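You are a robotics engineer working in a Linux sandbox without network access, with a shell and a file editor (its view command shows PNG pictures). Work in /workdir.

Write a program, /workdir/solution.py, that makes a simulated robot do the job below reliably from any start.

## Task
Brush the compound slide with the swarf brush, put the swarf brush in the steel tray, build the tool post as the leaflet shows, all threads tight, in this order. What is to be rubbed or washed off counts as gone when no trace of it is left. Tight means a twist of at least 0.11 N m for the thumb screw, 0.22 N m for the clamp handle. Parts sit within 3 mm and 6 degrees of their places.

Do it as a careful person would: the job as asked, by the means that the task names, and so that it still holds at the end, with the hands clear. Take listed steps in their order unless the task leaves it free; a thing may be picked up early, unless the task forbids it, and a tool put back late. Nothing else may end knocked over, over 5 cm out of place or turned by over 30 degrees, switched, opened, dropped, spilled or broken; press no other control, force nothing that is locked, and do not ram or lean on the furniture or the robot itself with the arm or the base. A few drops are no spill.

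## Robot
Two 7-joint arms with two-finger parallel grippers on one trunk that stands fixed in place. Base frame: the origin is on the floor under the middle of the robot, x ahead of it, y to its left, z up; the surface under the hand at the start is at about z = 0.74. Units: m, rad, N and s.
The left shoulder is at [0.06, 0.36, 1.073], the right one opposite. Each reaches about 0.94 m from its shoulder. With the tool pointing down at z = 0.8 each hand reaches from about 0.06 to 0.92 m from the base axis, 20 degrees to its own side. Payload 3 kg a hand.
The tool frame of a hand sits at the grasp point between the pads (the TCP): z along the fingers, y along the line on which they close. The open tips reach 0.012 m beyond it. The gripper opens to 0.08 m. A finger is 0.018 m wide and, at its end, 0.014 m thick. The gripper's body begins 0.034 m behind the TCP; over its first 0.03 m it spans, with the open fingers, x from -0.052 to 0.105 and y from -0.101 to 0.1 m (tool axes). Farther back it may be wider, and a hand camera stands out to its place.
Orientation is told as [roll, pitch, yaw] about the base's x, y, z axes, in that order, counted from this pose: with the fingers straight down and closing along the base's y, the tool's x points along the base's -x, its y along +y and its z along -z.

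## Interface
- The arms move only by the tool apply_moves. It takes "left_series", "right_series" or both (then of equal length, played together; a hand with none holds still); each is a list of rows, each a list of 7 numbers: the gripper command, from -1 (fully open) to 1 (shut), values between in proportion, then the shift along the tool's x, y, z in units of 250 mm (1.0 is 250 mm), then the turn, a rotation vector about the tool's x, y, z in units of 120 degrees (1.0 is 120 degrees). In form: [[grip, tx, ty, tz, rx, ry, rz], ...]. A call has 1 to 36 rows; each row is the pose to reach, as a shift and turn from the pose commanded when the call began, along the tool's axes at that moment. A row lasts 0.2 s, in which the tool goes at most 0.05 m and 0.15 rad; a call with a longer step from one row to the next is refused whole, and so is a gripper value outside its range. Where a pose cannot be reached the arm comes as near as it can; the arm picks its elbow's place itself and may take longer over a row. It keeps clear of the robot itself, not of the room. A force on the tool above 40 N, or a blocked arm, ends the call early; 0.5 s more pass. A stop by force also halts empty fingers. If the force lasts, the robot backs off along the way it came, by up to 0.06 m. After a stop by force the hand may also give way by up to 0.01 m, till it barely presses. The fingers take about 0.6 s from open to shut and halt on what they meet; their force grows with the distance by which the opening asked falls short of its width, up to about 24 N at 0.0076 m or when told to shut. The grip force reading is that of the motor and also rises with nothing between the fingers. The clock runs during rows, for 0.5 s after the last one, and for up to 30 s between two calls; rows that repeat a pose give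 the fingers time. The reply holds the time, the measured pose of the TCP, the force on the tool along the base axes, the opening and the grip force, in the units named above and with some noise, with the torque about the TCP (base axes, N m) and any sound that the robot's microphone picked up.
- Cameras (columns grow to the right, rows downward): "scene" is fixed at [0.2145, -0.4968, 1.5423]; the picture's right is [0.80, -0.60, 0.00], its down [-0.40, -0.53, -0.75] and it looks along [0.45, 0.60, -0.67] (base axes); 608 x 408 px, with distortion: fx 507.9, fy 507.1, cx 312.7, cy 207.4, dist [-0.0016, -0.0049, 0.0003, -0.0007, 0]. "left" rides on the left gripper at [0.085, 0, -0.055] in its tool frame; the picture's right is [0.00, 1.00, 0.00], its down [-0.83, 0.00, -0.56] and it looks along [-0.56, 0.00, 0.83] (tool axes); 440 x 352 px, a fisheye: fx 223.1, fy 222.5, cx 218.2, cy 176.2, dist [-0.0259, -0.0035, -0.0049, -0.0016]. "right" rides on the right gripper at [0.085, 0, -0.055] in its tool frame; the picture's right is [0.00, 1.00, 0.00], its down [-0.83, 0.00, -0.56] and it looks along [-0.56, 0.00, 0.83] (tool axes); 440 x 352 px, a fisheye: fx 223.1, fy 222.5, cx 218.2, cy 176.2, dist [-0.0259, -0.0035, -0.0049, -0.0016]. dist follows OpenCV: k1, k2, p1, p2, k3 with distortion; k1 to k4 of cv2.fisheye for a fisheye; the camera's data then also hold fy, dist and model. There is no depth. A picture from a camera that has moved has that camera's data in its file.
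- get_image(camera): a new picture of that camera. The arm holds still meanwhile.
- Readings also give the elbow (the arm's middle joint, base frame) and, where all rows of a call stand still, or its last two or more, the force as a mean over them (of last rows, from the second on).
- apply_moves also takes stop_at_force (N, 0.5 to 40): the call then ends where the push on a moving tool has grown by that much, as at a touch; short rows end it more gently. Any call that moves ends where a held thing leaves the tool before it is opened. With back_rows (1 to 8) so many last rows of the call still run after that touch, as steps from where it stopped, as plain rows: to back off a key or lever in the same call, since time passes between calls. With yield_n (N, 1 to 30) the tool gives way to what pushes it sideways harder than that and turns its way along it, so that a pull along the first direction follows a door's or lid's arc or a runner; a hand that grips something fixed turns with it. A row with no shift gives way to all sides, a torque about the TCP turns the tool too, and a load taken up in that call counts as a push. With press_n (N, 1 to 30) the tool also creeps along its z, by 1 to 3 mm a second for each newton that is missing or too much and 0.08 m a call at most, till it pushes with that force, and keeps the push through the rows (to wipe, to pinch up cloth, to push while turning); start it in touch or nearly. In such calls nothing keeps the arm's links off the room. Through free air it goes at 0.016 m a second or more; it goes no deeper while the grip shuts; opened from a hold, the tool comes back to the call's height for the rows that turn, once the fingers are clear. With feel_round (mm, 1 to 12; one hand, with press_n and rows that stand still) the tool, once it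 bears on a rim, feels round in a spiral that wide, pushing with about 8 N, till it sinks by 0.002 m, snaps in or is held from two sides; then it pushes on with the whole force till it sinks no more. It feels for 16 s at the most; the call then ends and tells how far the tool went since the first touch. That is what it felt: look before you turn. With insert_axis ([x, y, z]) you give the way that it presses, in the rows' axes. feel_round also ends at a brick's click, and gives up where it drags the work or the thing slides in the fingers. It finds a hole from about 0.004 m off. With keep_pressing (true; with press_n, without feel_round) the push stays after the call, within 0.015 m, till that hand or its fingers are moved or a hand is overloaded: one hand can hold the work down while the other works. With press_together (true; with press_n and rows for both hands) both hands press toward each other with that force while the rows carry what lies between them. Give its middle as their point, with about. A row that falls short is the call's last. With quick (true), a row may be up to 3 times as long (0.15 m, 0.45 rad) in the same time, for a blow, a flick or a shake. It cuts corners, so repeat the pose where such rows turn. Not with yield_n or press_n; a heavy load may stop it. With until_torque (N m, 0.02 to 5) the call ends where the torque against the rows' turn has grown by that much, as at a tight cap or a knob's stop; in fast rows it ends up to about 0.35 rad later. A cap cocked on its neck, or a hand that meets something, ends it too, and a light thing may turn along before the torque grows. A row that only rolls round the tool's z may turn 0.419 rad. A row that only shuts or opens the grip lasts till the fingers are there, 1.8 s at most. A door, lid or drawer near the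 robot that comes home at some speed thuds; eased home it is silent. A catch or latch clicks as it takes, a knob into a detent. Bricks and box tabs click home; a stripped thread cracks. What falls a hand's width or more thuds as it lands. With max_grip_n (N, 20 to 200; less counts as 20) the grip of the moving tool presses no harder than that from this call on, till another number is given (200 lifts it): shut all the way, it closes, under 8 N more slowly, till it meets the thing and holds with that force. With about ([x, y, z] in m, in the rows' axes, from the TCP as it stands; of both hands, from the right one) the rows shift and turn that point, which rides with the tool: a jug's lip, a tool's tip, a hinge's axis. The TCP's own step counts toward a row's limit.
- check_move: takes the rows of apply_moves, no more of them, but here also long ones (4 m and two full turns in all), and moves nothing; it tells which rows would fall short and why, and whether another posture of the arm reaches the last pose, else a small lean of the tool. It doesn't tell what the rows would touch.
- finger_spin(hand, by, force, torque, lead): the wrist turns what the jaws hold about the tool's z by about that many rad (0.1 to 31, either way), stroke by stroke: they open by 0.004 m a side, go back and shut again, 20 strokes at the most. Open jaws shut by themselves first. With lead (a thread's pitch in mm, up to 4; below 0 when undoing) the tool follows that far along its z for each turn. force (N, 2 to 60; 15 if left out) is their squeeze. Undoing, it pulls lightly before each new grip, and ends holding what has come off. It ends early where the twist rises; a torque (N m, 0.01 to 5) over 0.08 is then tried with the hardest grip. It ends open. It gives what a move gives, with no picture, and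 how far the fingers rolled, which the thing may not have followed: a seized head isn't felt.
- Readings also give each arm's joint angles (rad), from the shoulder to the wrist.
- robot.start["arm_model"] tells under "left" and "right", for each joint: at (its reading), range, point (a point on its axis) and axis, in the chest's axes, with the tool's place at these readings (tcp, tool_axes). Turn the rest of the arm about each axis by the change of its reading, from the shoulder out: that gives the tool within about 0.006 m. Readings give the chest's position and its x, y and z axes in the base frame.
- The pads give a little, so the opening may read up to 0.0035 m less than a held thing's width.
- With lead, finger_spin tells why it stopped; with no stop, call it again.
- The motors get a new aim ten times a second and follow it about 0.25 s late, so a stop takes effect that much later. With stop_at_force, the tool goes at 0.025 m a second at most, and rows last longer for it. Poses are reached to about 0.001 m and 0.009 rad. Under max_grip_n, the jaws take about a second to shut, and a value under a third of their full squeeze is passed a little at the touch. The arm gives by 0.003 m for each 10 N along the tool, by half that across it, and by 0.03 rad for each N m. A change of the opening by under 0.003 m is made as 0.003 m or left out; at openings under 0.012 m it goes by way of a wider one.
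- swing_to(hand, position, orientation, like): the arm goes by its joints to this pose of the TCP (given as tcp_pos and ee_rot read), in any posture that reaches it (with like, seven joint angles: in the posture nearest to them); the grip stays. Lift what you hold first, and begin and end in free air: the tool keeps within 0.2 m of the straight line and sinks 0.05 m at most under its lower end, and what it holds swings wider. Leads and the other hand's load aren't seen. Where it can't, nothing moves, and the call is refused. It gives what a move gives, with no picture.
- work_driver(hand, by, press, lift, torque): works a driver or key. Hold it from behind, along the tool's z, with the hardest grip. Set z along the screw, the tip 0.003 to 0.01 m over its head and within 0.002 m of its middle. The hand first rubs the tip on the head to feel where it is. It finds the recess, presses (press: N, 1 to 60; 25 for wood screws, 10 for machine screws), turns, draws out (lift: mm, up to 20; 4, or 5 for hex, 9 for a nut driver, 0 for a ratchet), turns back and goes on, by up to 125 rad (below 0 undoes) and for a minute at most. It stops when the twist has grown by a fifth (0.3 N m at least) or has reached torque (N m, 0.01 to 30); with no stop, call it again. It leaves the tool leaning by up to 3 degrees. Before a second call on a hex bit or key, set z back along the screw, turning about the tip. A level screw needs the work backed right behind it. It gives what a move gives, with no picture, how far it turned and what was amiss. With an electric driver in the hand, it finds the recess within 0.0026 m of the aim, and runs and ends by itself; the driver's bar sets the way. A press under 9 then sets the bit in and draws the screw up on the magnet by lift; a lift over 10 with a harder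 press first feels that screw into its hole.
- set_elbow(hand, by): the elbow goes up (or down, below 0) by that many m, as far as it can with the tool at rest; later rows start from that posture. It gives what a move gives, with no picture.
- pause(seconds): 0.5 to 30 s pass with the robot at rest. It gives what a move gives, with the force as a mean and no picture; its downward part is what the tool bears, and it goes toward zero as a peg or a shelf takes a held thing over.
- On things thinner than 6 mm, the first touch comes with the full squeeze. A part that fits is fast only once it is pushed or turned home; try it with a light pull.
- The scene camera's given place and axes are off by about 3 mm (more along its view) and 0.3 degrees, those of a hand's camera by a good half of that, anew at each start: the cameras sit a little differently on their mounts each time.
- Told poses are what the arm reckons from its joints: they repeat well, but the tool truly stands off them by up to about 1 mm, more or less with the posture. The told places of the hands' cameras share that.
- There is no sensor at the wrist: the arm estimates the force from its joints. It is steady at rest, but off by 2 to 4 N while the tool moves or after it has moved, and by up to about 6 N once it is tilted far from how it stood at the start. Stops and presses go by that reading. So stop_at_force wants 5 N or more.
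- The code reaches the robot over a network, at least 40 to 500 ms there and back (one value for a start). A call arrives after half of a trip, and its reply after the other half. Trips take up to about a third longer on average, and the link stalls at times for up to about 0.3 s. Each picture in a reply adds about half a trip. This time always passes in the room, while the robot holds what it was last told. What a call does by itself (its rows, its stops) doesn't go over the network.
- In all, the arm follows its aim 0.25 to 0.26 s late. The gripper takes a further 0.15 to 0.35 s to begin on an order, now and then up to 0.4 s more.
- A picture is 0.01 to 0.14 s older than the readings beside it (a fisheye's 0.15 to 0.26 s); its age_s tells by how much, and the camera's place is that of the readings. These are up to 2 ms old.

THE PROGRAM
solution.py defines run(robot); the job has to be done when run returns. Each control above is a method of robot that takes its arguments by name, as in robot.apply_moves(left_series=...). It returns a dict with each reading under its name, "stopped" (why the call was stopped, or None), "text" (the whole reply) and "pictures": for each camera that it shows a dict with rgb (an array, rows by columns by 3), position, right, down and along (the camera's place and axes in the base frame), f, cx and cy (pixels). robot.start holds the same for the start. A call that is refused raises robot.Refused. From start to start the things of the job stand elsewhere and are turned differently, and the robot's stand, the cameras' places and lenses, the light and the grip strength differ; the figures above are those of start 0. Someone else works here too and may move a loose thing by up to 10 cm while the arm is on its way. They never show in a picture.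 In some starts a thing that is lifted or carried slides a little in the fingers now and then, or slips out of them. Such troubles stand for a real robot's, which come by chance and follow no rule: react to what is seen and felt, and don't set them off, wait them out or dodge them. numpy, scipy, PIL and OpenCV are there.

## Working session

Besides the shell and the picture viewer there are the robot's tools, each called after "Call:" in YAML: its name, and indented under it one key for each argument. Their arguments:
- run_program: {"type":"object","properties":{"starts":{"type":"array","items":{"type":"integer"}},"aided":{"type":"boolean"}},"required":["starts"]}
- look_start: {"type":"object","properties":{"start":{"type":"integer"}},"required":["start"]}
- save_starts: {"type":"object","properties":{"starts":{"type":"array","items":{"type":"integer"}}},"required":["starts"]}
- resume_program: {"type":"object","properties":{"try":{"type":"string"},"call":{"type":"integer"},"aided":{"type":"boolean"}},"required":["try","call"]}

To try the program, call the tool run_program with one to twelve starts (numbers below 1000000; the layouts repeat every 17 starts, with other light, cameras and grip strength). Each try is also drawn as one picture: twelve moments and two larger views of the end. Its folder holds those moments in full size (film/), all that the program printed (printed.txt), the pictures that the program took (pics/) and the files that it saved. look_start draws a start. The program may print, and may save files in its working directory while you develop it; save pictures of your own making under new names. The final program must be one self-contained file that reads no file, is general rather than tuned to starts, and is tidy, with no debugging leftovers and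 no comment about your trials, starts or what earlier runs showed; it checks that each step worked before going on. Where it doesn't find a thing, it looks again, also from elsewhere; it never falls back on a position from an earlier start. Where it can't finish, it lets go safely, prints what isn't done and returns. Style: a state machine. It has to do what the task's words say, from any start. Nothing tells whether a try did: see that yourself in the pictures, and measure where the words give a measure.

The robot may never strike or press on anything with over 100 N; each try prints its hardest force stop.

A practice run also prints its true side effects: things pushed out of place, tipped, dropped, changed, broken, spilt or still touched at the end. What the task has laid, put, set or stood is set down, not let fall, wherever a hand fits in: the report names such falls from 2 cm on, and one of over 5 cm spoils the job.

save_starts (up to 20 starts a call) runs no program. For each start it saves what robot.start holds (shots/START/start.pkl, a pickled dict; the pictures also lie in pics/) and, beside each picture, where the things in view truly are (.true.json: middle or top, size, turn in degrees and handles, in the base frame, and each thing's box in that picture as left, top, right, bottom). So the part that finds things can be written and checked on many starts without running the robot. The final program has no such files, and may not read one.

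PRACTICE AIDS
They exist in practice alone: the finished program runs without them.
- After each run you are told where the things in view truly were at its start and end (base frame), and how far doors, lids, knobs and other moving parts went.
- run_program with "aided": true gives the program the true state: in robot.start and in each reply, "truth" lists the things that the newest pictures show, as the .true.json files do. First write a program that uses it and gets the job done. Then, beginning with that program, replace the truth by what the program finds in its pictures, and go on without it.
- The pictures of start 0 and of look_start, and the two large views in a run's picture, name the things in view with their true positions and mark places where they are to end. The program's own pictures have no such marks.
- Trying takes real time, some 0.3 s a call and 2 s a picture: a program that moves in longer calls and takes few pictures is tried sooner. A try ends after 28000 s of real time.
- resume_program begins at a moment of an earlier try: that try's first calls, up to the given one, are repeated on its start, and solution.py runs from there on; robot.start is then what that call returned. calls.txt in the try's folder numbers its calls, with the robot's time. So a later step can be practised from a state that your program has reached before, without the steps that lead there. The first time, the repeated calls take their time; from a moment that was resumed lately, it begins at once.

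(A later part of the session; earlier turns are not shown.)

```bash
cd /workdir && cat src/g* src/h*
```

```text
# ---------------------------------------------------------------- the arms

def pose_of(position, axes):
    pose = shift(*np.array(position) * 1000)
    pose[:3, :3] = Rotation.from_matrix(np.transpose(axes)).as_matrix()
    return pose


class Chain:
    """An arm's joints, to tell beforehand what it reaches and where its wrist will be."""

    def __init__(self, model, chest):
        self.at, (self.low, self.high) = np.array(model['at']), np.array(model['range']).T
        self.points = apply(chest, np.array(model['point']) * 1000)
        self.axes = unit(np.array(model['axis'])) @ chest[:3, :3].T
        self.tool = chest @ pose_of(model['tcp'], model['tool_axes'])

    def forward(self, joints):
        """For each row of joint angles: the tool's pose, and the points and axes of the joints."""
        turned, moved, points, axes = np.tile(np.eye(3), (len(joints), 1, 1)), 0, [], []
        for point, axis, angle in zip(self.points, self.axes, (joints - self.at).T[:, :, None, None]):
            points.append(turned @ point + moved)
            axes.append(turned @ axis)
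            cross = np.cross(np.eye(3), axis)
            turned = turned @ (np.eye(3) + np.sin(angle) * cross + (1 - np.cos(angle)) * (cross @ cross))
            moved = points[-1] - turned @ point
        poses = np.tile(np.eye(4), (len(joints), 1, 1))
        poses[:, :3, :3], poses[:, :3, 3] = turned, moved
        return poses @ self.tool, np.stack(points, 1), np.stack(axes, 1)

    def solve(self, poses):
        """Joint angles with the elbow up for each pose, and their strain: 0 at ease, infinite out of reach."""
        def bearing(vectors):
            return np.arctan2(vectors[..., 1], vectors[..., 0])

        joints = np.tile(self.at * (1, 0, 0, 0, 0, 0, 1) + (0, 0.8, 0, 1.3, 0, 1.0, 0), (len(poses), 1))
        swing = bearing(poses[:, :3, 3] - self.points[0]) - bearing(self.tool[:3, 3] - self.points[0])
        roll = bearing(poses[:, :2, 0] + poses[:, 1::-1, 1] * (-1, 1)) - bearing(self.tool[:3, 0])
        joints[:, 0] += swing * self.axes[0, 2]
        joints[:, 6] += (roll - swing) * self.axes[6, 2]
        for elbow_play in [0] * 6 + [0.4] * 8:
            reached, points, axes = self.forward(joints)
            turning = np.cross(reached[:, :3, :3], poses[:, :3, :3], axis=1).sum(2) / 2
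            error, play = np.c_[(poses - reached)[:, :3, 3] / 300, turning], np.array([1, 1, elbow_play, 1, 1, 1, 1])
            slopes = np.dstack([np.cross(axes, reached[:, None, :3, 3] - points) / 300, axes]) * play[:, None]
            stiffness = slopes @ np.swapaxes(slopes, 1, 2) + 3e-4 * np.eye(7)
            step = np.linalg.solve(stiffness, slopes @ error[..., None])[..., 0] * play
            joints += step / np.maximum(np.abs(step).max(1, keepdims=True) / 0.5, 1)
            joints[:, 3] = np.maximum(joints[:, 3], 0.58)
        middle = (self.low[6] + self.high[6]) / 2
        joints[:, 6] = (joints[:, 6] - middle + np.pi) % (2 * np.pi) + middle - np.pi
        room = np.minimum(joints - self.low, self.high - joints).min(1)
        strain = np.maximum(0.6 - room, 0) * 1.5 + np.maximum(0.95 - joints[:, 3], 0) * 5
        return joints, np.where((norm(error) < 0.002) & (room > 0.15), strain, np.inf)

    def wrist_points(self, joints):
        """Points round the underside of the wrist and the forearm."""
        _, points, axes = self.forward(joints)
        elbow, wrist, flange = points[:, 3], points[:, 4], points[:, 6]
        behind = flange + axes[:, 6] * dot(wrist - flange, axes[:, 6])[:, None]
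        middles = np.stack([behind, wrist, 0.75 * wrist + 0.25 * elbow, (wrist + elbow) / 2], 1)
        shell = np.vstack([-UP] + [circle(1, 0.55) * np.sin(slope) - UP * np.cos(slope) for slope in (0.6, 1.1)])
        return (middles[:, :, None] + 62 * shell).reshape(len(joints), -1, 3)


def between(start, end, stride, swing):
    """Poses after start up to end, at most so many mm and radians apart."""
    step = step_between(start, end)
    count = int(max(norm(step[:3]) / stride, norm(step[3:]) / swing)) + 1
    return [nudged(start, step * (i + 1) / count) for i in range(count)]


class Arm:
    """One arm with its readings, its camera and the thing that it holds."""
    TRUST = 0.3

    def __init__(self, robot, side):
        self.robot, self.side, start = robot, side, robot.start
        self.chain = Chain(start['arm_model'][side], pose_of(start['chest position'], start['chest axes']))
        self.lens = Lens(start['pictures'][side])
        self.offset, self.pads = np.eye(4), np.zeros(3)
        self.load = self.hold = self.width = None
        self.aim = None
        self.read(start)
        self.asked = min(self.opening, WIDE_OPEN)
        self.mount = inv(self.told) @ self.view(start['pictures'][side]).told

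    def read(self, reply):
        position, angles, self.joints, self.force, self.torque, opening = (
            np.array(reply[f'{self.side}_{name}'])
            for name in ('tcp_pos', 'ee_rot', 'joint angles', 'force', 'wrist_torque', 'opening'))
        self.told = pose_of(position, (Rotation.from_euler('xyz', angles).as_matrix() * (-1, 1, -1)).T)
        self.opening, self.stopped, self.text = float(opening) * 1000, reply['stopped'], reply['text']
        if self.aim is None or self.stopped or 'is now the measured' in self.text or 'out of reach' in self.text:
            self.aim = self.told
        self.aim = nudged(self.aim, step_between(self.aim, self.told) * self.TRUST)
        if self.load:
            self.load.pose = self.pose @ self.hold

    @property
    def pose(self):
        """Where the fingers truly are."""
        return self.told @ self.offset

    def view(self, picture=None):
        picture = picture or self.robot.get_image(camera=self.side)['pictures'][self.side]
        return View(picture, self.lens, Thing(hand_kind(self.opening), self.pose))

    def play(self, poses, **options):
        """Go through the poses, one to a row; tell whether nothing stopped the arm."""
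        poses = list(poses)
        while poses:
            rows, start = [], self.aim
            while poses and len(rows) < 36:
                step = step_between(np.eye(4), inv(start) @ poses[0] @ inv(self.offset))
                if rows and norm(step[3:]) > 2.9:
                    break
                rows.append([1 - 2 * self.asked / WIDE_OPEN, *step[:3] / 250, *step[3:] / np.radians(120)])
                self.aim = poses.pop(0) @ inv(self.offset)
            try:
                self.read(self.robot.apply_moves(**{f'{self.side}_series': np.array(rows).tolist()}, **options))
            except self.robot.Refused as refusal:
                self.aim = start
                raise Setback(f'a move was refused: {refusal}') from refusal
            if self.stopped or 'out of reach' in self.text:
                return False
        return True

    def glide(self, *corners, stride=35, swing=0.12, **options):
        """Go straight from corner to corner and come to rest; tell whether nothing stopped the arm."""
        poses = [self.pose]
        for corner in corners:
            poses += between(poses[-1], corner, stride, swing) + [corner]
        return self.play(poses[1:] + poses[-1:], **options)

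    def move(self, *corners, **options):
        if not self.glide(*corners, **options):
            raise Setback(f'the {self.side} arm was held up: {self.stopped or "out of reach"}')

    def rest(self, rows=3, **options):
        self.play([self.aim @ self.offset] * rows, **options)

    def set_opening(self, opening):
        self.asked = float(np.clip(opening, 0, WIDE_OPEN))
        self.rest(2)

    def points(self):
        """Points all round the hand and its load, in the tool frame."""
        points = [BODY_POINTS, finger_points(min(self.opening, self.asked), max(self.opening, self.asked))]
        if self.load:
            points.append(apply(self.hold, self.load.kind.skin[0][thinned(len(self.load.kind.skin[0]), 200)]))
        return np.vstack(points)

    def clear_heights(self, poses, terrain):
        """The height for each pose from which on hand and load pass well over everything."""
        points = apply(poses, self.points())
        return poses[..., 2, 3] + (terrain.height(points, 12) - points[..., 2]).max(-1) + 14

    def raised(self, pose, terrain, least=0):
        """The pose raised by the least given, and further if it takes that to be clear of everything."""
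        return shift(z=max(self.clear_heights(pose, terrain) - pose[2, 3], least)) @ pose

    def vantage(self, points, terrain):
        """A pose, turned as the hand is now, from which its camera sees the points well past fingers and load."""
        middle, eye = points.mean(0), self.mount[:3, 3]
        aim = point_in(self.pose @ self.mount, 150 * UP)
        poses = spread_over(range(-100, 101, 20), range(-100, 101, 20), 0, [0]) @ shift(*middle - aim) @ self.pose
        poses[:, 2, 3] = np.maximum(poses[:, 2, 3], self.clear_heights(poses, terrain))
        rays = apply(inv(poses), points) - eye
        shown = sample(self.lens.usable.astype(np.float32), self.lens.project(rays @ self.mount[:3, :3]) * 1.1 - 20) > 0.99
        for shape in hand_kind(self.opening).shapes + (Thing(self.load.kind, self.hold).shapes() if self.load else []):
            near, far = Shape(shape.form, shape.pose, shape.half + 3, shape.look).span(eye, unit(rays))
            shown &= (near > far) | (far < 0)
        back = point_in(poses, eye)[:, None] - points
        for way in (10, 20, 30, 45, 60):
            passing = points + way * unit(back)
            shown &= terrain.height(passing) < passing[..., 2]
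        merit = shown.mean(1) ** 3 * (150 / norm(rays) * np.sqrt(np.clip(unit(back)[..., 2], 0, 0.8))).mean(1)
        return poses[np.argmax(merit - 0.1 * self.chain.solve(poses)[1])]

    def travel(self, goal, terrain):
        """Up, over and down to the goal, turning the way round that the joints allow."""
        (joints,), _ = self.chain.solve(goal[None])
        shares = np.linspace(0, 1, 61)[:, None]
        path = self.chain.forward(self.joints + shares * (joints - self.joints))[0]
        path[:, :3, 3] = self.pose[:3, 3] + shares * (goal - self.pose)[:3, 3]
        path[0], path[-1] = self.pose, goal
        path[:, 2, 3] = np.maximum(path[:, 2, 3], self.clear_heights(path, terrain).max())
        steps = np.array([step_between(*pair) for pair in zip(path, path[1:])])
        rows = np.r_[0, np.maximum(norm(steps[:, :3]) / 40, norm(steps[:, 3:]) / 0.13).cumsum()]
        marks = np.interp(np.linspace(0, rows[-1], int(rows[-1]) + 2)[1:], rows, np.arange(61)).clip(0, 59.999)
        over = [nudged(path[int(mark)], steps[int(mark)] * (mark % 1)) for mark in marks]
        up, down = between(self.pose, path[0], 25, 0.12), between(path[-1], goal, 30, 0.12)
        if not self.play(up + up[-1:] + over + over[-1:] + down + [goal] * 2):
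            raise Setback(f'the {self.side} arm was held up: {self.stopped or "out of reach"}')


# ---------------------------------------------------------------- choosing grasps and ways

@dataclass
class Pinch:
    """Two opposite faces to hold a thing by, along the y of this pose; half is their size along x and z."""
    pose: np.ndarray
    width: float
    half: tuple
    cost: float = 0.0


TOOL_PINCHES = [Pinch(shift(x), 12, (7, 6)) for x in (-44, 0, 43)]
PINCHES = {
    BRUSH: [Pinch(shift(-28), 17.8, (12, 4.5))],
    PIN: [Pinch(shift(), 8, (0, 10)), Pinch(turn('x', 90), 21, (3, 3), 3)],
    SLEEVE: [Pinch(shift(), 20, (0, 20)), Pinch(turn('x', 90), 42, (9, 9), 3)],
    TURRET: [Pinch(shift(z=14), 58, (28, 7))],
    RED_TOOL: TOOL_PINCHES,
    BLUE_TOOL: TOOL_PINCHES,
    SCREW: [Pinch(shift(), 18, (0, 5.5)), Pinch(shift(z=-19), 7.5, (0, 12), 3),
            Pinch(shift(z=-15) @ turn('y', -80.2) @ turn('z', 90), 44, (3, 3), 4)],
    WASHER: [Pinch(shift(), 26, (1, 2))],
    COLLAR: [Pinch(shift(), 24, (0, 7)), Pinch(turn('x', 90), 14, (9, 9), 3)],
    HANDLE: [Pinch(turn('z', angle), 27, (0, 17), abs(angle) / 150) for angle in (0, 35, -35, 65, -65, 90)],
}
SLANTS = (5, 12, 20, 30, 37, 45, 52, 60, 75, 90, 105, 120, 135, 150, 165)
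SPINS = np.array([turn('z', -angle) for angle in range(0, 360, 15)])


@dataclass
class Grasps:
    """Poses of the hand in a thing's frame, the widths that it meets there, and how poor each hold is."""
    poses: np.ndarray
    widths: np.ndarray
    costs: np.ndarray


def pinch_grasps(kind, pinch):
    along = pinch.pose[2, 2] > 0.5
    slants = [0] + [side * slant for slant in SLANTS for side in (-1, 1) if slant <= 90 or kind is SCREW and along]
    rolls = (0,) if kind.repeat <= 180 and along else (0, 180)
    aims = np.array([turn('y', 180 - slant) @ turn('z', roll) for slant in slants for roll in rolls])
    anchors = np.array([shift(z=z) for z in ticks(pinch.half[1], 9)])
    depths = np.array([shift(z=-depth) for depth in (0, 3, 5.5, 7.5, 9, 10.5, 12)])
    poses = (anchors[:, None, None] @ aims[:, None] @ depths).reshape(-1, 4, 4)
    patch = np.array([(x, 0, z) for x in ticks(pinch.half[0], 1.5) for z in ticks(pinch.half[1], 0.5)])
    on_pad = apply(inv(poses), patch)[..., ::2] - PAD_MIDDLE
    touching = (np.abs(on_pad) < PAD_HALF - 0.8).all(2)[..., None]
    middle = (on_pad * touching).sum(1) / (touching.sum(1) + 1e-9)
    extent = np.sqrt(12 * ((on_pad - middle[:, None]) ** 2 * touching).sum((1, 2)) / (touching.sum((1, 2)) + 1e-9))
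    costs = pinch.cost + 3 * np.maximum(1 - extent / 10, 0) + 0.5 * (norm(middle) / 8) ** 2
    least = 1.9 if kind is WASHER else 2.9
    poses, costs = pinch.pose @ poses[extent > least], costs[extent > least]
    points = apply(inv(poses), kind.skin[0][thinned(len(kind.skin[0]), 300)])
    points = np.concatenate([points, points + 14 * UP], 1)
    clear = np.min([shape.distance(points).min(1) for shape in hand_kind(pinch.width + 5).shapes], 0) > 1
    return poses[clear], np.full(clear.sum(), float(pinch.width)), costs[clear]


@cache
def grasps_of(kind):
    return Grasps(*map(np.concatenate, zip(*(pinch_grasps(kind, pinch) for pinch in PINCHES[kind]))))


def symmetries(kind):
    """The turns that leave a thing as it is."""
    spins = SPINS[::int(kind.repeat // 15) or 1]
    return np.concatenate([spins, spins @ turn('x', 180)]) if kind in REVERSIBLE else spins


@dataclass(eq=False)
class Place:
    """Poses in another thing's frame, all as good as each other, where a thing is or may go.

    The hand has to fit in at the shifts in reaches as well. The thing comes down shifted aside, and may catch at
    the heights in catches. Where it is threaded, the hand should be able to turn on through the following poses.
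    Then is where the thing goes next, with the same hold if that can be.
    """
    anchor: Thing
    poses: np.ndarray
    catches: tuple = ()
    reaches: tuple = ()
    aside: tuple = (0, 0, 0)
    threaded: bool = False
    cost: float = 0.0
    then: 'Place' = None


def room_for(points, terrain, margins, gaps):
    """For each set of points: the widest margin within which all tops stay the matching gap below them."""
    room, left = np.zeros(len(points)), np.arange(len(points))
    for margin, gap in zip(margins, gaps):
        left = left[(points[left, :, 2] - terrain.height(points[left], margin)).min(1) > gap]
        room[left] = margin
    return room


def appraise(hands, widths, terrain, arms):
    """For poses of the hand: their cost for each arm, the fingers' room, and the angle of each arm's last joint."""
    tilt, sideways = angle_between(hands[:, :3, 2], -UP), np.degrees(np.arcsin(np.abs(hands[:, 2, 1]).clip(0, 1)))
    cost = np.where((tilt < 68) & (sideways < 32), (tilt / 45) ** 2 + (sideways / 18) ** 2, np.inf)
    room = np.zeros(len(hands))
    for width in np.unique(widths):
        some = np.flatnonzero(np.isfinite(cost) & (widths == width))
        points = apply(hands[some], finger_points(width, width + 5))
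        room[some] = room_for(points, terrain, (1, 2, 4, 7), [-0.5] * 4)
        cost[some] += np.interp(room[some], (1, 2, 4, 7), (2.5, 1, 0.3, 0), left=np.inf)
        cost[some] += np.interp((points[..., 2] - terrain.height(points, 1)).min(1), (0, 1, 3), (1.5, 0.5, 0))
    for some in np.array_split(np.flatnonzero(np.isfinite(cost)), len(hands) // 3000 + 1):
        clear = room_for(apply(hands[some], BODY_POINTS), terrain, (2, 7), (2, 6))
        cost[some] += np.interp(clear, (2, 7), (1.5, 0), left=np.inf)
    some = np.flatnonzero(np.isfinite(cost))
    costs, rolls = np.full((len(arms), len(hands)), np.inf), np.zeros((len(arms), len(hands)))
    for i, arm in enumerate(arms if len(some) else []):
        joints, strain = arm.chain.solve(hands[some])
        clear = room_for(arm.chain.wrist_points(joints), terrain, [12], [5]) > 0
        costs[i, some], rolls[i, some] = np.where(clear, cost[some] + strain, np.inf), joints[:, 6]
    return costs, room, rolls


class Table:
    """The cost of having the hand at a place, by arm, grasp and pose of the place.

    With a skew the hand is turned off by that angle about the vertical, and closing it turns the thing after it.
    """

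    def __init__(self, place, grasps, terrain, arms, skew=0):
        self.hands = place.anchor.pose @ place.poses @ grasps.poses[:, None]
        self.hands[..., :3, :3] = turn('z', skew)[:3, :3] @ self.hands[..., :3, :3]
        shape = self.hands.shape[:2]
        widths, self.costs = np.repeat(grasps.widths + abs(skew) / 2, shape[1]), 0
        for reach in dict.fromkeys((*place.reaches, place.aside, (0, 0, 0))):
            hands = shift(*place.anchor.pose[:3, :3] @ reach) @ self.hands
            costs, room, rolls = appraise(hands.reshape(-1, 4, 4), widths, terrain, arms)
            self.costs = np.maximum(self.costs, costs.reshape(-1, *shape) + abs(skew) / 8)
        self.openings = np.minimum(widths + 4 + room * 1.3, WIDE_OPEN).reshape(shape)
        self.rolls, self.runs = rolls.reshape(-1, *shape), np.zeros(self.costs.shape, int)
        if place.threaded:
            self.weigh_runs()

    def weigh_runs(self):
        """Count how many poses on the hand can turn from each, and favour the long runs."""
        going, worst = np.isfinite(self.costs), self.costs
        for ahead in range(1, 13):
            later, jump = np.roll(self.costs, -ahead, 2), np.roll(self.rolls, -ahead, 2) - np.roll(self.rolls, 1 - ahead, 2)
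            going = going & (later < self.costs + 1.6) & (np.abs(jump) < 1)
            self.runs, worst = self.runs + going, np.where(going, np.maximum(worst, later), worst)
        self.costs = np.where(self.runs > 1, worst + 12 / (self.runs + 1), np.inf)


def cheapest(costs):
    index = np.unravel_index(np.argmin(costs), costs.shape)
    return costs[index], index


@dataclass
class Pick:
    """The arm, the pose and the opening to come with; the thing's pose in the hand and its width afterwards."""
    arm: Arm
    hand: np.ndarray
    opening: float
    hold: np.ndarray
    width: float


@dataclass
class Drop:
    """The place and its pose to put a thing at, and the opening to let go with.

    The hand may be stopped short of it by the lift, and can turn the thing on from there by the run.
    """
    place: Place
    local: np.ndarray
    opening: float
    lift: float
    run: float

    @property
    def pose(self):
        return self.place.anchor.pose @ self.local


class Route:
    """The ways for a thing to its goal, directly or by setting it down at stops and taking it anew."""
    HOP, GOOD_ENOUGH = 3.0, 4.0
    LIFTS = (0, 2, 5, 10, 16)

    def __init__(self, kind, goal, stops, terrain, arms, doubt):
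        self.goal, self.stops, self.terrain, self.arms = goal, stops, terrain, arms
        self.grasps = grasps_of(kind)
        self.flaws = self.grasps.costs + doubt(len(arms), len(self.grasps.costs))
        self.arrival = self.table(goal).costs.min(2)
        if goal.then:
            self.arrival += np.minimum(self.table(goal.then).costs.min(2), self.HOP)

    def table(self, place):
        return Table(place, self.grasps, self.terrain, self.arms)

    @cached_property
    def onward(self):
        """For each stop: its costs by arm and grasp, and the cost of going on from there."""
        tables = {stop: self.table(stop).costs.min(2) for stop in self.stops}
        ahead, onward = self.arrival, {}
        for _ in range(3):
            onward = {stop: (self.flaws + costs + ahead).min() + self.HOP + stop.cost for stop, costs in tables.items()}
            ahead = np.min([ahead] + [costs + onward[stop] for stop, costs in tables.items()], 0)
        return ahead, onward

    def pick(self, thing):
        """The best way to take the thing."""
        offers = []
        for skew in (0, 15, -15, 30, -30) if thing.kind.repeat == 0 else (0,):
            table = Table(Place(thing, symmetries(thing.kind)), self.grasps, self.terrain, self.arms, skew)
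            costs = table.costs + self.flaws[..., None]
            for i, arm in enumerate(self.arms):
                costs[i] += 0.1 * np.abs(table.rolls[i] - arm.joints[6])
            cost, index = cheapest(costs + self.arrival[..., None])
            if not cost < costs.min() + self.GOOD_ENOUGH:
                cost, index = cheapest(costs + self.onward[0][..., None])
            offers.append((cost, index, table))
            if np.isfinite(cost) and costs[index] < self.GOOD_ENOUGH:
                break
        cost, (arm, grasp, variant), table = min(offers, key=lambda offer: offer[0])
        if np.isinf(cost):
            raise Setback(f'no way is found to bring the {thing.kind.name} to its place')
        trace('pick', thing.kind.name, self.arms[arm].side, 'cost', cost, 'at pick', table.costs[arm, grasp, variant], 'flaw', self.flaws[arm, grasp], 'arrival', self.arrival[arm, grasp], 'tilt', angle_between(table.hands[grasp, variant][:3, 2], -UP), 'grasp', self.grasps.poses[grasp][:3, 3], self.grasps.poses[grasp][:3, 2], self.grasps.widths[grasp], table.openings[grasp, variant])
        return Pick(self.arms[arm], table.hands[grasp, variant], table.openings[grasp, variant],
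                    inv(self.grasps.poses[grasp]), self.grasps.widths[grasp])

    def drop(self, arm):
        """Where this arm, with the hold that it has, does best to put the thing."""
        grasp = Grasps(inv(arm.hold)[None], np.array([arm.width]), np.zeros(1))

        def offer(place, onward, lift):
            raised = replace(place, poses=shift(z=lift) @ place.poses)
            table = Table(raised, grasp, self.terrain, [arm])
            cost, index = cheapest(table.costs + onward + lift + 0.1 * np.abs(table.rolls - arm.joints[6]))
            return cost, Drop(place, place.poses[index[2]], table.openings[index[1:]], lift, 15 * table.runs[index])

        offers = [offer(self.goal, 0, lift) for lift in self.LIFTS[:2 if self.goal.catches else None]]
        if min(cost for cost, _ in offers) > self.GOOD_ENOUGH + 2:
            offers += [offer(stop, min(onward, 50), lift) for stop, onward in self.onward[1].items() for lift in self.LIFTS]
        cost, drop = min(offers, key=lambda offer: offer[0])
        if np.isinf(cost):
            raise Setback(f'no place is found to put the {arm.load.kind.name}')
        trace('drop', 'goal' if drop.place is self.goal else 'stop', cost, drop.pose[:3, 3], 'tilt', angle_between((drop.pose @ inv(arm.hold))[:3, 2], -UP), 'run', drop.run, 'lift', drop.lift)
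        return drop
```

```bash
cd /workdir && cat src/i* src/j* src/k*
```

```text
# ---------------------------------------------------------------- what is known of the bench

TIERS = ([TRAY, SLIDE, BRUSH, RED_TOOL, BLUE_TOOL], [TURRET], [HANDLE], [SLEEVE, WASHER, COLLAR, PIN] + [SCREW] * 4)
SWARF = np.array([-63.0, 0, 0])
BRUSH_TIP, BRUSH_SLOPE, BRUSH_DIP = (98, 0, -6), 27, 10
STROKES = [(lane, way) for lane, way in zip((0, 0, -9, -9, 9, 9, 0, 0), (25, -25) * 4)]


@dataclass(eq=False)
class Seat:
    """Where a part belongs, in the frame of the thing that carries it, and how tight it is to be turned there."""
    kind: Kind
    carrier: Kind
    pose: np.ndarray
    catches: tuple = ()
    aside: float = 0.0
    short: float = 0.0
    twist: float = 0.0


SEATS = [
    Seat(PIN, SLIDE, shift(*PIN_HOLE, -2), (12.5,)),
    Seat(SLEEVE, SLIDE, shift(z=20.5), (70.5,)),
    Seat(TURRET, SLIDE, shift(z=21), (70.5, 41, 8.5)),
    Seat(RED_TOOL, TURRET, shift(-22.5, 0, -4) @ turn('z', 90), aside=-18),
    Seat(BLUE_TOOL, TURRET, shift(22.5, 0, -4) @ turn('z', -90), aside=18),
    *(Seat(SCREW, TURRET, shift(*at, 37.7), (14,), short=5, twist=0.11) for at in SCREW_HOLES),
    Seat(WASHER, SLIDE, shift(z=44), (25.5,), short=3),
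    Seat(COLLAR, SLIDE, shift(z=53), (24.5,)),
    Seat(HANDLE, SLIDE, shift(z=78), (6.5,), short=4, twist=0.22),
]


class Bench:
    """The board, the leaflet and the loose things; fitted holds the parts that sit in their seats."""

    def __init__(self, board, leaflet):
        self.board, self.leaflet = board, leaflet
        self.things, self.fitted = [], {}

    def the(self, kind):
        thing = next((thing for thing in self.things if thing.kind is kind), None)
        if thing is None:
            raise Setback(f'the {kind.name} is not found')
        return thing

    def spare(self, kind):
        return [thing for thing in self.things if thing.kind is kind and thing not in self.fitted.values()]

    def scene(self, *without):
        fixed = [self.board, Thing(TABLE, self.board.pose), self.leaflet]
        return fixed + [thing for thing in self.things if thing not in without]

    def terrain(self, *without):
        return Terrain(self.board.place, self.scene(*without))

    def seat_pose(self, seat):
        return self.the(seat.carrier).pose @ seat.pose

    def group(self, carrier):
        """A thing with all the parts that are fitted to it."""
        parts = [part for seat, part in self.fitted.items() if seat.carrier is carrier.kind]
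        return [carrier] + [thing for part in parts for thing in self.group(part)]

    def whole(self, carrier):
        """A thing and the parts that are fitted to it, as one."""
        group = self.group(carrier)
        if len(group) == 1:
            return Thing(carrier.kind, carrier.pose)
        shapes = [shape.moved(inv(carrier.pose)) for thing in group for shape in thing.shapes()]
        return Thing(Kind(carrier.kind.name, shapes, 4), carrier.pose)

    def move(self, carrier, pose):
        change = pose @ inv(carrier.pose)
        for thing in self.group(carrier):
            thing.pose = change @ thing.pose

    def goal(self, seat):
        """The place for a part to be let down to, which for a threaded one is where the thread begins."""
        turns = SPINS if seat.twist else symmetries(seat.kind)
        poses = shift(z=seat.short) @ seat.pose @ turns
        return Place(self.the(seat.carrier), poses, seat.catches, aside=(seat.aside, 0, 0), threaded=seat.kind is HANDLE)

    def sweep(self, terrain):
        """The place of the brush in the middle of the swarf, in each heading that keeps its strokes off all else."""
        slide, corners = self.the(SLIDE), tuple((x, y, 0) for x, y in STROKES[2:6])
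        poses = shift(*SWARF - BRUSH_DIP * UP) @ SPINS @ turn('y', BRUSH_SLOPE) @ inv(shift(*BRUSH_TIP))
        points = np.concatenate([apply(slide.pose @ shift(*corner) @ poses, BRUSH.skin[0]) for corner in corners], 1)
        clear = room_for(points, terrain, [7], [-BRUSH_DIP - 2]) > 0
        return Place(slide, poses[clear & (np.abs(poses[:, 0, 0]) < 0.3)], reaches=corners, then=self.tray_place())

    def tray_place(self):
        return Place(self.the(TRAY), shift(z=11) @ SPINS[::12])

    def stands(self, thing):
        """The free holes and pegs for a thing."""
        others = [other.place for other in self.things if other is not thing]
        catches = {SCREW: (15,), PIN: (7.5,), WASHER: (), HANDLE: (8,)}.get(thing.kind, (8,))
        return [Place(self.board, stand @ (SPINS if thing.kind is HANDLE else symmetries(thing.kind)), catches)
                for stand in STANDS.get(thing.kind, [])
                if all(norm(point_in(self.board.pose, stand[:3, 3]) - other) > 24 for other in others)]

    def clearings(self, thing, terrain):
        """Places for a thing to rest on the barest spots of the board."""
        kind, spots = thing.kind, np.dstack([*np.mgrid[-140:141:4.0, -360:361:4.0], np.zeros((71, 181))])
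        bare = np.abs(terrain.height(apply(self.board.pose, spots), 2) - self.board.place[2]) < 1
        room = 4 * ndimage.distance_transform_edt(np.pad(bare, 1))[1:-1, 1:-1]
        places = []
        for half in (spots[..., 1] > 0, spots[..., 1] < 0):
            merit = np.where(half, np.minimum(room, 55) - 0.15 * np.maximum(spots[..., 0], 0) - 0.03 * np.abs(spots[..., 1]), -99)
            spot = spots[np.unravel_index(merit.argmax(), merit.shape)]
            for rest in kind.rests:
                poses = SPINS @ tilted(rest) if rest % 180 == 0 else np.concatenate(SPINS[:, None] @ tilted(rest) @ SPINS[::12])
                lowest = apply(poses[0], kind.creases[:, 0])[:, 2].min()
                poses = shift(*spot - lowest * UP) @ poses
                points = apply(self.board.pose @ poses, kind.skin[0])
                poses = poses[room_for(points, terrain, [7], [-1.5]) > 0]
                if len(poses) and rest != 180:
                    places.append(Place(self.board, poses, cost=1.5))
        return places

    def stops(self, thing, terrain):
        return self.stands(thing) + self.clearings(thing, terrain)


# ---------------------------------------------------------------- keeping the bench up to date from pictures

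SLIP_PROOF = 0.15


def find_bench(views):
    """The board and the leaflet, roughly, from pictures taken high above the table."""
    face = block((-140, 140), (-360, 285), (-15, 0), 'board')
    poses = spread_over(range(600, 900, 14), range(-350, 350, 14), 755, range(-16, 17, 4))
    pose, contrast = best_rectangle(views, (1, 1, -2), face, poses)
    board = Thing(BOARD, pose)
    outlined = fit({board: LEVEL, **{view.lens: MOUNT for view in views}}, views, [], (10, 6, 3))
    trace('board', board.place, heading(board.pose), contrast, outlined)
    if contrast < 8:
        raise Setback('the board is not found')
    poses = board.pose @ spread_over(range(150, 300, 12), range(-300, 300, 12), -15, range(-20, 21, 4))
    leaflet = Thing(LEAFLET, best_rectangle(views, (0, 0, 1), LEAFLET.shapes[0], poses)[0])
    fit({leaflet: LEVEL * 2}, views, [board], (10, 6, 3))
    return Bench(board, leaflet)


def calibrate(bench, views, arms):
    """Find how the cameras sit on their mounts, from what is known to lie level, and the fingers before them."""
    slack = {thing: LEVEL for thing in [bench.board, bench.leaflet] + bench.spare(SLIDE)}
    fit({**slack, **{arm.lens: MOUNT * 1.5 for arm in arms}}, views, bench.scene(), (5, 3, 2) if bench.things else (8, 5, 3, 2))
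    for arm in arms:
        offsets = []
        for view in (view for view in views if view.lens is arm.lens):
            told = view.hand.pose @ inv(arm.offset)
            pads, hand = Thing(PADS, told), view.hand
            view.hand = Thing(Kind('hand', HOUSING), told)
            fit({pads: pivoting(pads, told, (1, 1.5, 0.7, 0.001, 0.001, 0.001))}, [view], [])
            view.hand = hand
            offsets.append(point_in(inv(told), pads.place))
        arm.pads = np.median(offsets, 0)
        trace('calibration', arm.side, step_between(np.eye(4), arm.lens.pose) * np.repeat([1, 57.3], 3), 'pads', arm.pads, np.std(offsets, 0))


def confirm(bench, thing, views):
    """Fit a thing anew near where it was; tell whether the views still show it there."""
    whole, others = bench.whole(thing), bench.group(thing)
    scene = bench.scene(*others)
    for view in views:
        view.expect(scene)
    if support(whole.kind, whole.pose[None], views)[1][0] < 0.01 * norm(whole.kind.skin[1]).sum():
        return True
    if thing in bench.fitted.values():
        outlined = fit({whole: LEVEL * (0.1, 0.1, 1, 1, 1, 0.1)}, views, scene)
        share = coloured(whole, views)[1]
    elif thing.kind in (SLIDE, TRAY):
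        outlined = fit({whole: LEVEL * (0.3, 0.3, 1, 1, 1, 0.1)}, views, scene)
        share = coloured(whole, views)[1]
    else:
        outlined, _, share = refine(whole, views, scene, bench.terrain(*others), (8, 5, 3, 2))
    trace('confirm', thing.kind.name, outlined, share, step_between(thing.pose, whole.pose) * np.repeat([1, 57.3], 3))
    seen('confirm', views, [whole], scene)
    if outlined < 0.4 or share < 0 or outlined + 0.5 * share < 0.55:
        return False
    bench.move(thing, whole.pose)
    return True


def find_things(bench, views, arms):
    """Keep what the views bear out, and search them for all that is missing."""
    for thing in [thing for thing in bench.things if thing not in bench.fitted.values()]:
        if confirm(bench, thing, nearest_views(views, thing.place + 8 * UP, 4)):
            continue
        if len(bench.group(thing)) == 1:
            bench.things.remove(thing)
            continue
        for whole in search([bench.whole(thing).kind], views, bench.scene(*bench.group(thing))):
            bench.move(thing, whole.pose)
    for any_look, tier in [(False, tier) for tier in TIERS] + [(True, sum(TIERS, []))]:
        missing = list((Counter(tier) - Counter(thing.kind for thing in bench.things)).elements())
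        if missing:
            bench.things += search(missing, views, bench.scene(), any_look)
        if SLIDE in missing and not bench.fitted:
            calibrate(bench, views, arms)
    trace('found', len(bench.things), 'missing', [kind.name for kind in Counter(sum(TIERS, [])) - Counter(thing.kind for thing in bench.things)])


def check_hold(bench, arm, view):
    """See whether the load lies between the pads as it did, or else how; tell whether it is made out."""
    load, pads, scene = arm.load, arm.pose @ shift(z=4), bench.scene(arm.load)
    view.expect(bench.scene())
    view.expect(scene)

    def tried(pose, spreads, reaches):
        thing = Thing(load.kind, pose)
        outlined = fit({thing: pivoting(thing, pads, spreads)}, [view], scene, reaches)
        return outlined + 0.3 * coloured(thing, [view])[1], thing.pose

    kept = tried(load.pose, (0.25, 0.25, 0.25, 0.005, 0.004, 0.005), (3, 2))
    slides = [pads @ shift(x, 0, z) @ turn('y', angle) @ inv(pads) @ load.pose
              for x in (-12, -6, 0, 6, 12) for z in (-4, 0, 4, 8) for angle in range(-48, 49, 6)]
    gained, shown = support(load.kind, np.array(slides), [view], 3)
    starts = [load.pose] + [slides[i] for i in np.argsort(-gained / (shown + shown.mean()))[:3]]
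    slid = max((tried(pose, (2, 0.3, 2, 0.01, 0.12, 0.01), (8, 5, 3, 2)) for pose in starts), key=lambda offer: offer[0])
    merit, load.pose = slid if slid[0] > kept[0] + SLIP_PROOF else kept
    trace('hold', load.kind.name, 'kept', kept[0], 'slid', slid[0], step_between(np.eye(4), inv(pads) @ slid[1] @ inv(arm.pose @ arm.hold) @ pads)[[0, 2, 4]] * (1, 1, 57.3), 'SLID' if merit != kept[0] else '', 'opening', arm.opening)
    seen('hold', [view], [load], scene)
    arm.hold = inv(arm.pose) @ load.pose
    return merit > 0.35


def check_seat(bench, thing, seated, views):
    """Fit a part that has been let down; tell whether it sits at that pose."""
    scene = bench.scene(thing)
    for view in views:
        view.expect(scene)
    spreads = (0.5, 0.5, 2, 0.02, 0.02, 0.05) if thing.kind not in (RED_TOOL, BLUE_TOOL) else (3, 3, 1, 0.01, 0.02, 0.05)
    thing.pose = seated
    outlined = fit({thing: pivoting(thing, seated, spreads)}, views, scene, (8, 5, 3, 2))
    share, off = coloured(thing, views)[1], step_between(seated, thing.pose)
    trace('seat', thing.kind.name, outlined, share, off * np.repeat([1, 57.3], 3))
    seen('seat', views, [thing], scene)
    return outlined > 0.35 and norm(off[:3]) < 2.6 and norm(off[3:]) < 0.09


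def swarf_grain(slide, view):
    """The fine light and dark pattern on the part of the slide where the swarf lies, zero where it is hidden."""
    xs, ys = np.mgrid[-46:46:0.7, -40:40:0.7]
    points = apply(slide.pose, SWARF + np.dstack([xs, ys, 0 * xs]))
    pixels = view.project(points)
    shown = sample(view.depth, pixels) > norm(points - view.eye) - 5
    inside = ndimage.binary_erosion(shown, iterations=4) & (np.abs(xs) < 36) & (np.abs(ys) < 30.5)
    light = np.log(sample(view.rgb, pixels).mean(2) + 10) * inside
    fine, coarse = (ndimage.gaussian_filter(light, width) / (ndimage.gaussian_filter(1.0 * inside, width) + 1e-6)
                    for width in (1.5, 6))
    swarfed(light, (fine - coarse) * inside)
    return (fine - coarse) * inside


def swarf_left(first, now):
    """The share of its first pattern that is left, for each quarter of the swarf."""
    both = (first != 0) & (now != 0)
    quarters = [(xs, ys) for xs in (slice(66), slice(66, None)) for ys in (slice(57), slice(57, None))]
    return np.array([(first * now)[part].sum() / ((first * first * both)[part].sum() + 1e-9) for part in quarters])


# ---------------------------------------------------------------- taking, placing and turning

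DOWN = turn('y', 180)
SURVEY_LANES = {'left': (260, 130, 0), 'right': (-390, -260, -130)}
TOUCH, PITCH = 7, 1.5
# Where else to try when a part lands on a rim: along the line of sight, which is less sure, and across it.
PECKS = np.array(sorted(itertools.product(np.arange(-4, 5) * 0.9, np.arange(-2, 3) * 0.8), key=lambda at: np.hypot(at[0], 1.7 * at[1]))[1:31])


class Worker:
    """Works on the bench with one arm at a time, while the other one waits aside."""

    def __init__(self, robot):
        self.arms = [Arm(robot, 'left'), Arm(robot, 'right')]
        self.out, self.bench = list(self.arms), None

    def park(self, arm):
        if arm in self.out:
            terrain = self.bench.terrain(arm.load) if self.bench else Terrain(arm.pose[:3, 3], [])
            arm.travel(shift(470, 500 if arm.side == 'left' else -500, 1060) @ DOWN, terrain)
            self.out.remove(arm)

    def use(self, arm):
        for other in self.arms:
            if other is not arm:
                self.park(other)
        self.out = [arm]

    def look_from(self, arm, pose, terrain):
        """A view from this pose, or from one higher up and nearer the shoulder where that is needed."""
        inward = unit((arm.chain.points[0] - pose[:3, 3]) * (1, 1, 0))
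        poses = np.array([arm.raised(shift(*inward * way) @ pose, terrain) for way in range(0, 200, 20)])
        arm.travel(poses[np.argmin(arm.chain.solve(poses)[1] + 0.25 * np.arange(len(poses)))], terrain)
        return arm.view()

    def survey(self, aside):
        """Views of the whole bench from its near and from its far side, with their lanes shifted aside."""
        views, terrain = [], self.bench.terrain()
        for arm in sorted(self.arms, key=lambda arm: arm not in self.out):
            self.use(arm)
            arm.set_opening(WIDE_OPEN)
            lanes = SURVEY_LANES[arm.side]
            poses = [shift(-85, y + aside, 135) @ DOWN for y in lanes]
            poses += [shift(17, y + aside, 130) @ turn('y', -15) @ turn('z', 180) @ DOWN for y in lanes[::-1]]
            views += [self.look_from(arm, self.bench.board.pose @ pose, terrain) for pose in poses]
        return views

    def look_over(self, arm, hand, terrain):
        """Views of what is before the hand at this pose: from above on either side, and from close by."""
        side = np.sign(dot(hand[:3, 1], arm.pose[:3, 3] - hand[:3, 3]) + 1e-9)
        poses = [shift(z=80) @ hand @ shift(y=80 * way) for way in (side, -side)]
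        return [self.look_from(arm, pose, terrain) for pose in poses + [shift(z=25) @ hand @ shift(z=-BACK_OFF)]]

    def take(self, thing, route):
        """Look at the thing closely, grip it and lift it clear; returns the arm that holds it."""
        pick, terrain = route.pick(thing), self.bench.terrain()
        arm = pick.arm
        self.use(arm)
        arm.set_opening(max(pick.opening, 40))
        if not confirm(self.bench, thing, self.look_over(arm, pick.hand, terrain)):
            raise Setback(f'the {thing.kind.name} is no longer where it was')
        pick = route.pick(thing)
        arm = pick.arm
        self.use(arm)
        self.reach(arm, pick.hand, pick.opening, self.bench.terrain())
        self.grip(arm, pick.width, thing.kind)
        aimed = point_in(inv(arm.pose) @ pick.hand, (0, 0, 0)) * (1, 0, 1)
        arm.load, arm.hold, arm.width = thing, shift(*aimed) @ pick.hold, pick.width
        above = arm.raised(arm.pose, route.terrain, 20)
        arm.move(shift(z=12) @ arm.pose, above, stride=12)
        self.check_load(arm)
        return arm

    def reach(self, arm, hand, opening, terrain):
        """Bring the opened fingers in along their length."""
        before = hand @ shift(z=-BACK_OFF)
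        arm.set_opening(opening)
        arm.travel(arm.raised(before, terrain), terrain)
        arm.move(before, stride=20)
        if not arm.glide(hand, stride=4, stop_at_force=TOUCH + 2):
            trace('reach stopped', arm.stopped, point_in(inv(arm.pose), hand[:3, 3]), arm.force)
            if norm((arm.pose - hand)[:3, 3]) > 2.5:
                raise Setback('the fingers met something on their way in')

    def grip(self, arm, width, kind):
        arm.set_opening(0)
        trace('grip', kind.name, arm.opening, 'for', width, arm.force)
        if not width - 4.5 < arm.opening < width + 2.5:
            arm.set_opening(max(width, arm.opening) + 6)
            raise Setback(f'the {kind.name} is not between the fingers as meant')

    def check_load(self, arm):
        """Make sure that the load is still held, and see how; returns the view."""
        if arm.opening < arm.width / 2:
            raise Setback(f'the {arm.load.kind.name} has slipped from the fingers')
        view = arm.view()
        check_hold(self.bench, arm, view)
        return view

    def carry(self, arm, route):
        """Bring the load over the place where it is best put, and make sure of both; returns the drop."""
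        drop = route.drop(arm)
        for _ in range(3):
            aside = drop.place.anchor.pose[:3, :3] @ drop.place.aside
            planned = shift(*aside) @ drop.pose @ inv(arm.hold)
            arm.travel(arm.raised(planned, route.terrain), route.terrain)
            view, anchor = self.check_load(arm), drop.place.anchor
            if anchor is not self.bench.board and not confirm(self.bench, anchor, [view]):
                raise Setback(f'the {anchor.kind.name} is no longer where it was')
            change = step_between(planned, shift(*aside) @ drop.pose @ inv(arm.hold))
            if norm(change[:3]) < 3 and norm(change[3:]) < 0.08:
                break
            drop = route.drop(arm)
        return drop

    def lower(self, arm, drop):
        """Let the load down until it bears at its place, feeling for the way in where it catches above that."""
        place, goal = drop.place, drop.pose @ inv(arm.hold)
        start = shift(*place.anchor.pose[:3, :3] @ place.aside) @ goal
        free = max(place.catches, default=0) + 7
        arm.move(shift(z=max(arm.pose[2, 3] - goal[2, 3], free)) @ start)
        arm.move(shift(z=free) @ start, stride=10)
        if any(place.aside):
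            arm.move(shift(z=2.5) @ start)
            arm.glide(shift(z=2.5) @ goal, stride=2, stop_at_force=TOUCH)
            trace('slid in', arm.stopped, (arm.pose - goal)[:3, 3], arm.force)
            if norm((arm.pose - goal)[:2, 3]) > 2.5:
                raise Setback(f'the {arm.load.kind.name} does not go into its slot')
        across = unit(arm.pose[:3, 1] * (1, 1, 0))
        aims = iter(PECKS @ [np.cross(across, UP), across])
        for _ in range(len(PECKS) + 3):
            height = self.sink(arm, goal)
            if height < drop.lift + (3.5 if place.catches else 6):
                return
            if not place.catches:
                break
            if min(abs(height - catch) for catch in place.catches) < 2.5:
                aim = goal[:3, 3] + next(aims, 0 * UP) + (height + 2.5) * UP
                arm.move(shift(z=2.5) @ arm.pose, shift(*aim - goal[:3, 3]) @ goal)
            else:
                arm.rest(press_n=14, feel_round=2, insert_axis=(-arm.told[2, :3]).tolist())
                trace('felt', arm.stopped, (arm.pose - goal)[:3, 3], arm.force, notes(arm.text))
                if arm.pose[2, 3] - goal[2, 3] > height - 1:
                    break
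        raise Setback(f'the {arm.load.kind.name} does not go down to its place')

    def sink(self, arm, goal):
        """Go slowly down until the load bears, or a little past the goal; returns the height over that."""
        arm.glide(shift(z=goal[2, 3] - arm.pose[2, 3] - 5) @ arm.pose, stride=1.5, stop_at_force=TOUCH)
        trace('sank', (arm.stopped or 'free')[:18], (arm.pose - goal)[:3, 3], arm.force, arm.opening)
        return arm.pose[2, 3] - goal[2, 3]

    def let_go(self, arm, opening):
        arm.set_opening(opening)
        arm.load = None
        arm.move(arm.pose @ shift(z=-BACK_OFF), stride=10)

    def bring(self, thing, goal, doubt):
        """Take a thing over its goal, by way of stops if need be; returns the arm that holds it and the drop."""
        for _ in range(4):
            terrain = self.bench.terrain(thing)
            route = Route(thing.kind, goal, self.bench.stops(thing, terrain), terrain, self.arms, doubt)
            arm = self.take(thing, route)
            drop = self.carry(arm, route)
            if drop.place is goal:
                return arm, drop
            self.set_down(arm, drop)
        raise Setback(f'no hold is found to bring the {thing.kind.name} to its place')

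    def set_down(self, arm, drop):
        thing = arm.load
        self.lower(arm, drop)
        self.let_go(arm, drop.opening)
        thing.pose = drop.pose

    def look_at_swarf(self, arm, terrain):
        slide = self.bench.the(SLIDE)
        points = apply(slide.pose, SWARF + [(x, y, 0.5) for x in ticks(40, 12) for y in ticks(34, 12)])
        arm.travel(arm.vantage(points, terrain), terrain)
        view = self.check_load(arm)
        if not confirm(self.bench, slide, [view]):
            raise Setback('the compound slide is no longer where it was')
        view.expect(self.bench.scene())
        return swarf_grain(slide, view)

    def sweep(self, arm, drop, deeper, terrain):
        """One bout of strokes to and fro over the swarf."""
        middle = shift(z=-deeper) @ drop.local @ inv(arm.hold)
        slide = drop.place.anchor
        arm.travel(arm.raised(slide.pose @ middle, terrain), terrain)
        arm.move(slide.pose @ middle, stride=10)
        arm.move(*[slide.pose @ shift(*corner) @ middle for corner in [*STROKES, (0, 0)]], stride=16)
        arm.move(shift(z=35) @ arm.pose, stride=16)

    def stroke(self, arm, middle, angle):
        """Turn what the fingers hold clockwise about the vertical through its middle, following its thread."""
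        angles = np.linspace(0, angle, int(angle // (20 if arm.pose[2, 2] < -0.9999 else 8)) + 2)[1:]
        arm.play([shift(z=-PITCH * part / 360) @ twirled(arm.pose, middle, -part) for part in [*angles, angle, angle, angle]])

    def tighten(self, seat, doubt):
        """Turn a part in, stroke by stroke, until it resists firmly."""
        thing, grasps, terrain = self.bench.fitted[seat], grasps_of(seat.kind), self.bench.terrain(self.bench.fitted[seat])
        upright = (grasps.poses[:, 2, 2] < -0.78) & (grasps.widths == grasps.widths[0])
        grasps = Grasps(grasps.poses[upright], grasps.widths[upright], grasps.costs[upright])
        seated = Thing(thing.kind, shift(z=1.5) @ self.bench.seat_pose(seat))
        table = Table(Place(seated, SPINS, threaded=True), grasps, terrain, self.arms)
        costs = table.costs + (grasps.costs + doubt(*table.costs.shape[:2]))[..., None]
        turned, last = 0, None
        while turned < 6.5 * 360:
            fitting = angle_between((seated.pose @ SPINS)[:, :3, 0], thing.pose[:3, 0]) < (8 if thing.kind.repeat else 181)
            cost, index = cheapest(np.where(fitting, costs, np.inf) + [[[2 * (arm not in self.out)]] for arm in self.arms])
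            if np.isinf(cost):
                raise Setback(f'no way is found to turn the {thing.kind.name}')
            arm, hand, run = self.arms[index[0]], table.hands[index[1:]], 15 * table.runs[index]
            opening = np.roll(table.openings[index[1]], -index[2])[:table.runs[index] + 1].min()
            self.use(arm)
            if index == last and not thing.kind.repeat:
                arm.move(*[twirled(hand, seated.place, -part) for part in np.linspace(run, 0, run // 30 + 2)[1:]][-1:] if hand[2, 2] < -0.9999 else [twirled(hand, seated.place, -part) for part in range(run - 15, -1, -15)], swing=0.14)
            else:
                if last:
                    self.let_go(self.arms[last[0]], self.arms[last[0]].asked)
                self.reach(arm, hand, opening, self.bench.terrain())
            self.grip(arm, grasps.widths[0], thing.kind)
            before = arm.torque[2]
            self.stroke(arm, seated.place, run)
            holding = arm.torque[2]
            force = arm.force
            arm.set_opening(opening)
            trace('stroke', thing.kind.name, turned, run, 'torque', before, holding, arm.torque[2], 'force', force, arm.force, arm.stopped, truth_of(arm, thing))
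            thing.pose, turned, last = twirled(thing.pose, seated.place, -run), turned + run, index
        self.let_go(arm, opening)
        thing.pose = shift(z=self.bench.seat_pose(seat)[2, 3] - thing.place[2]) @ thing.pose
```

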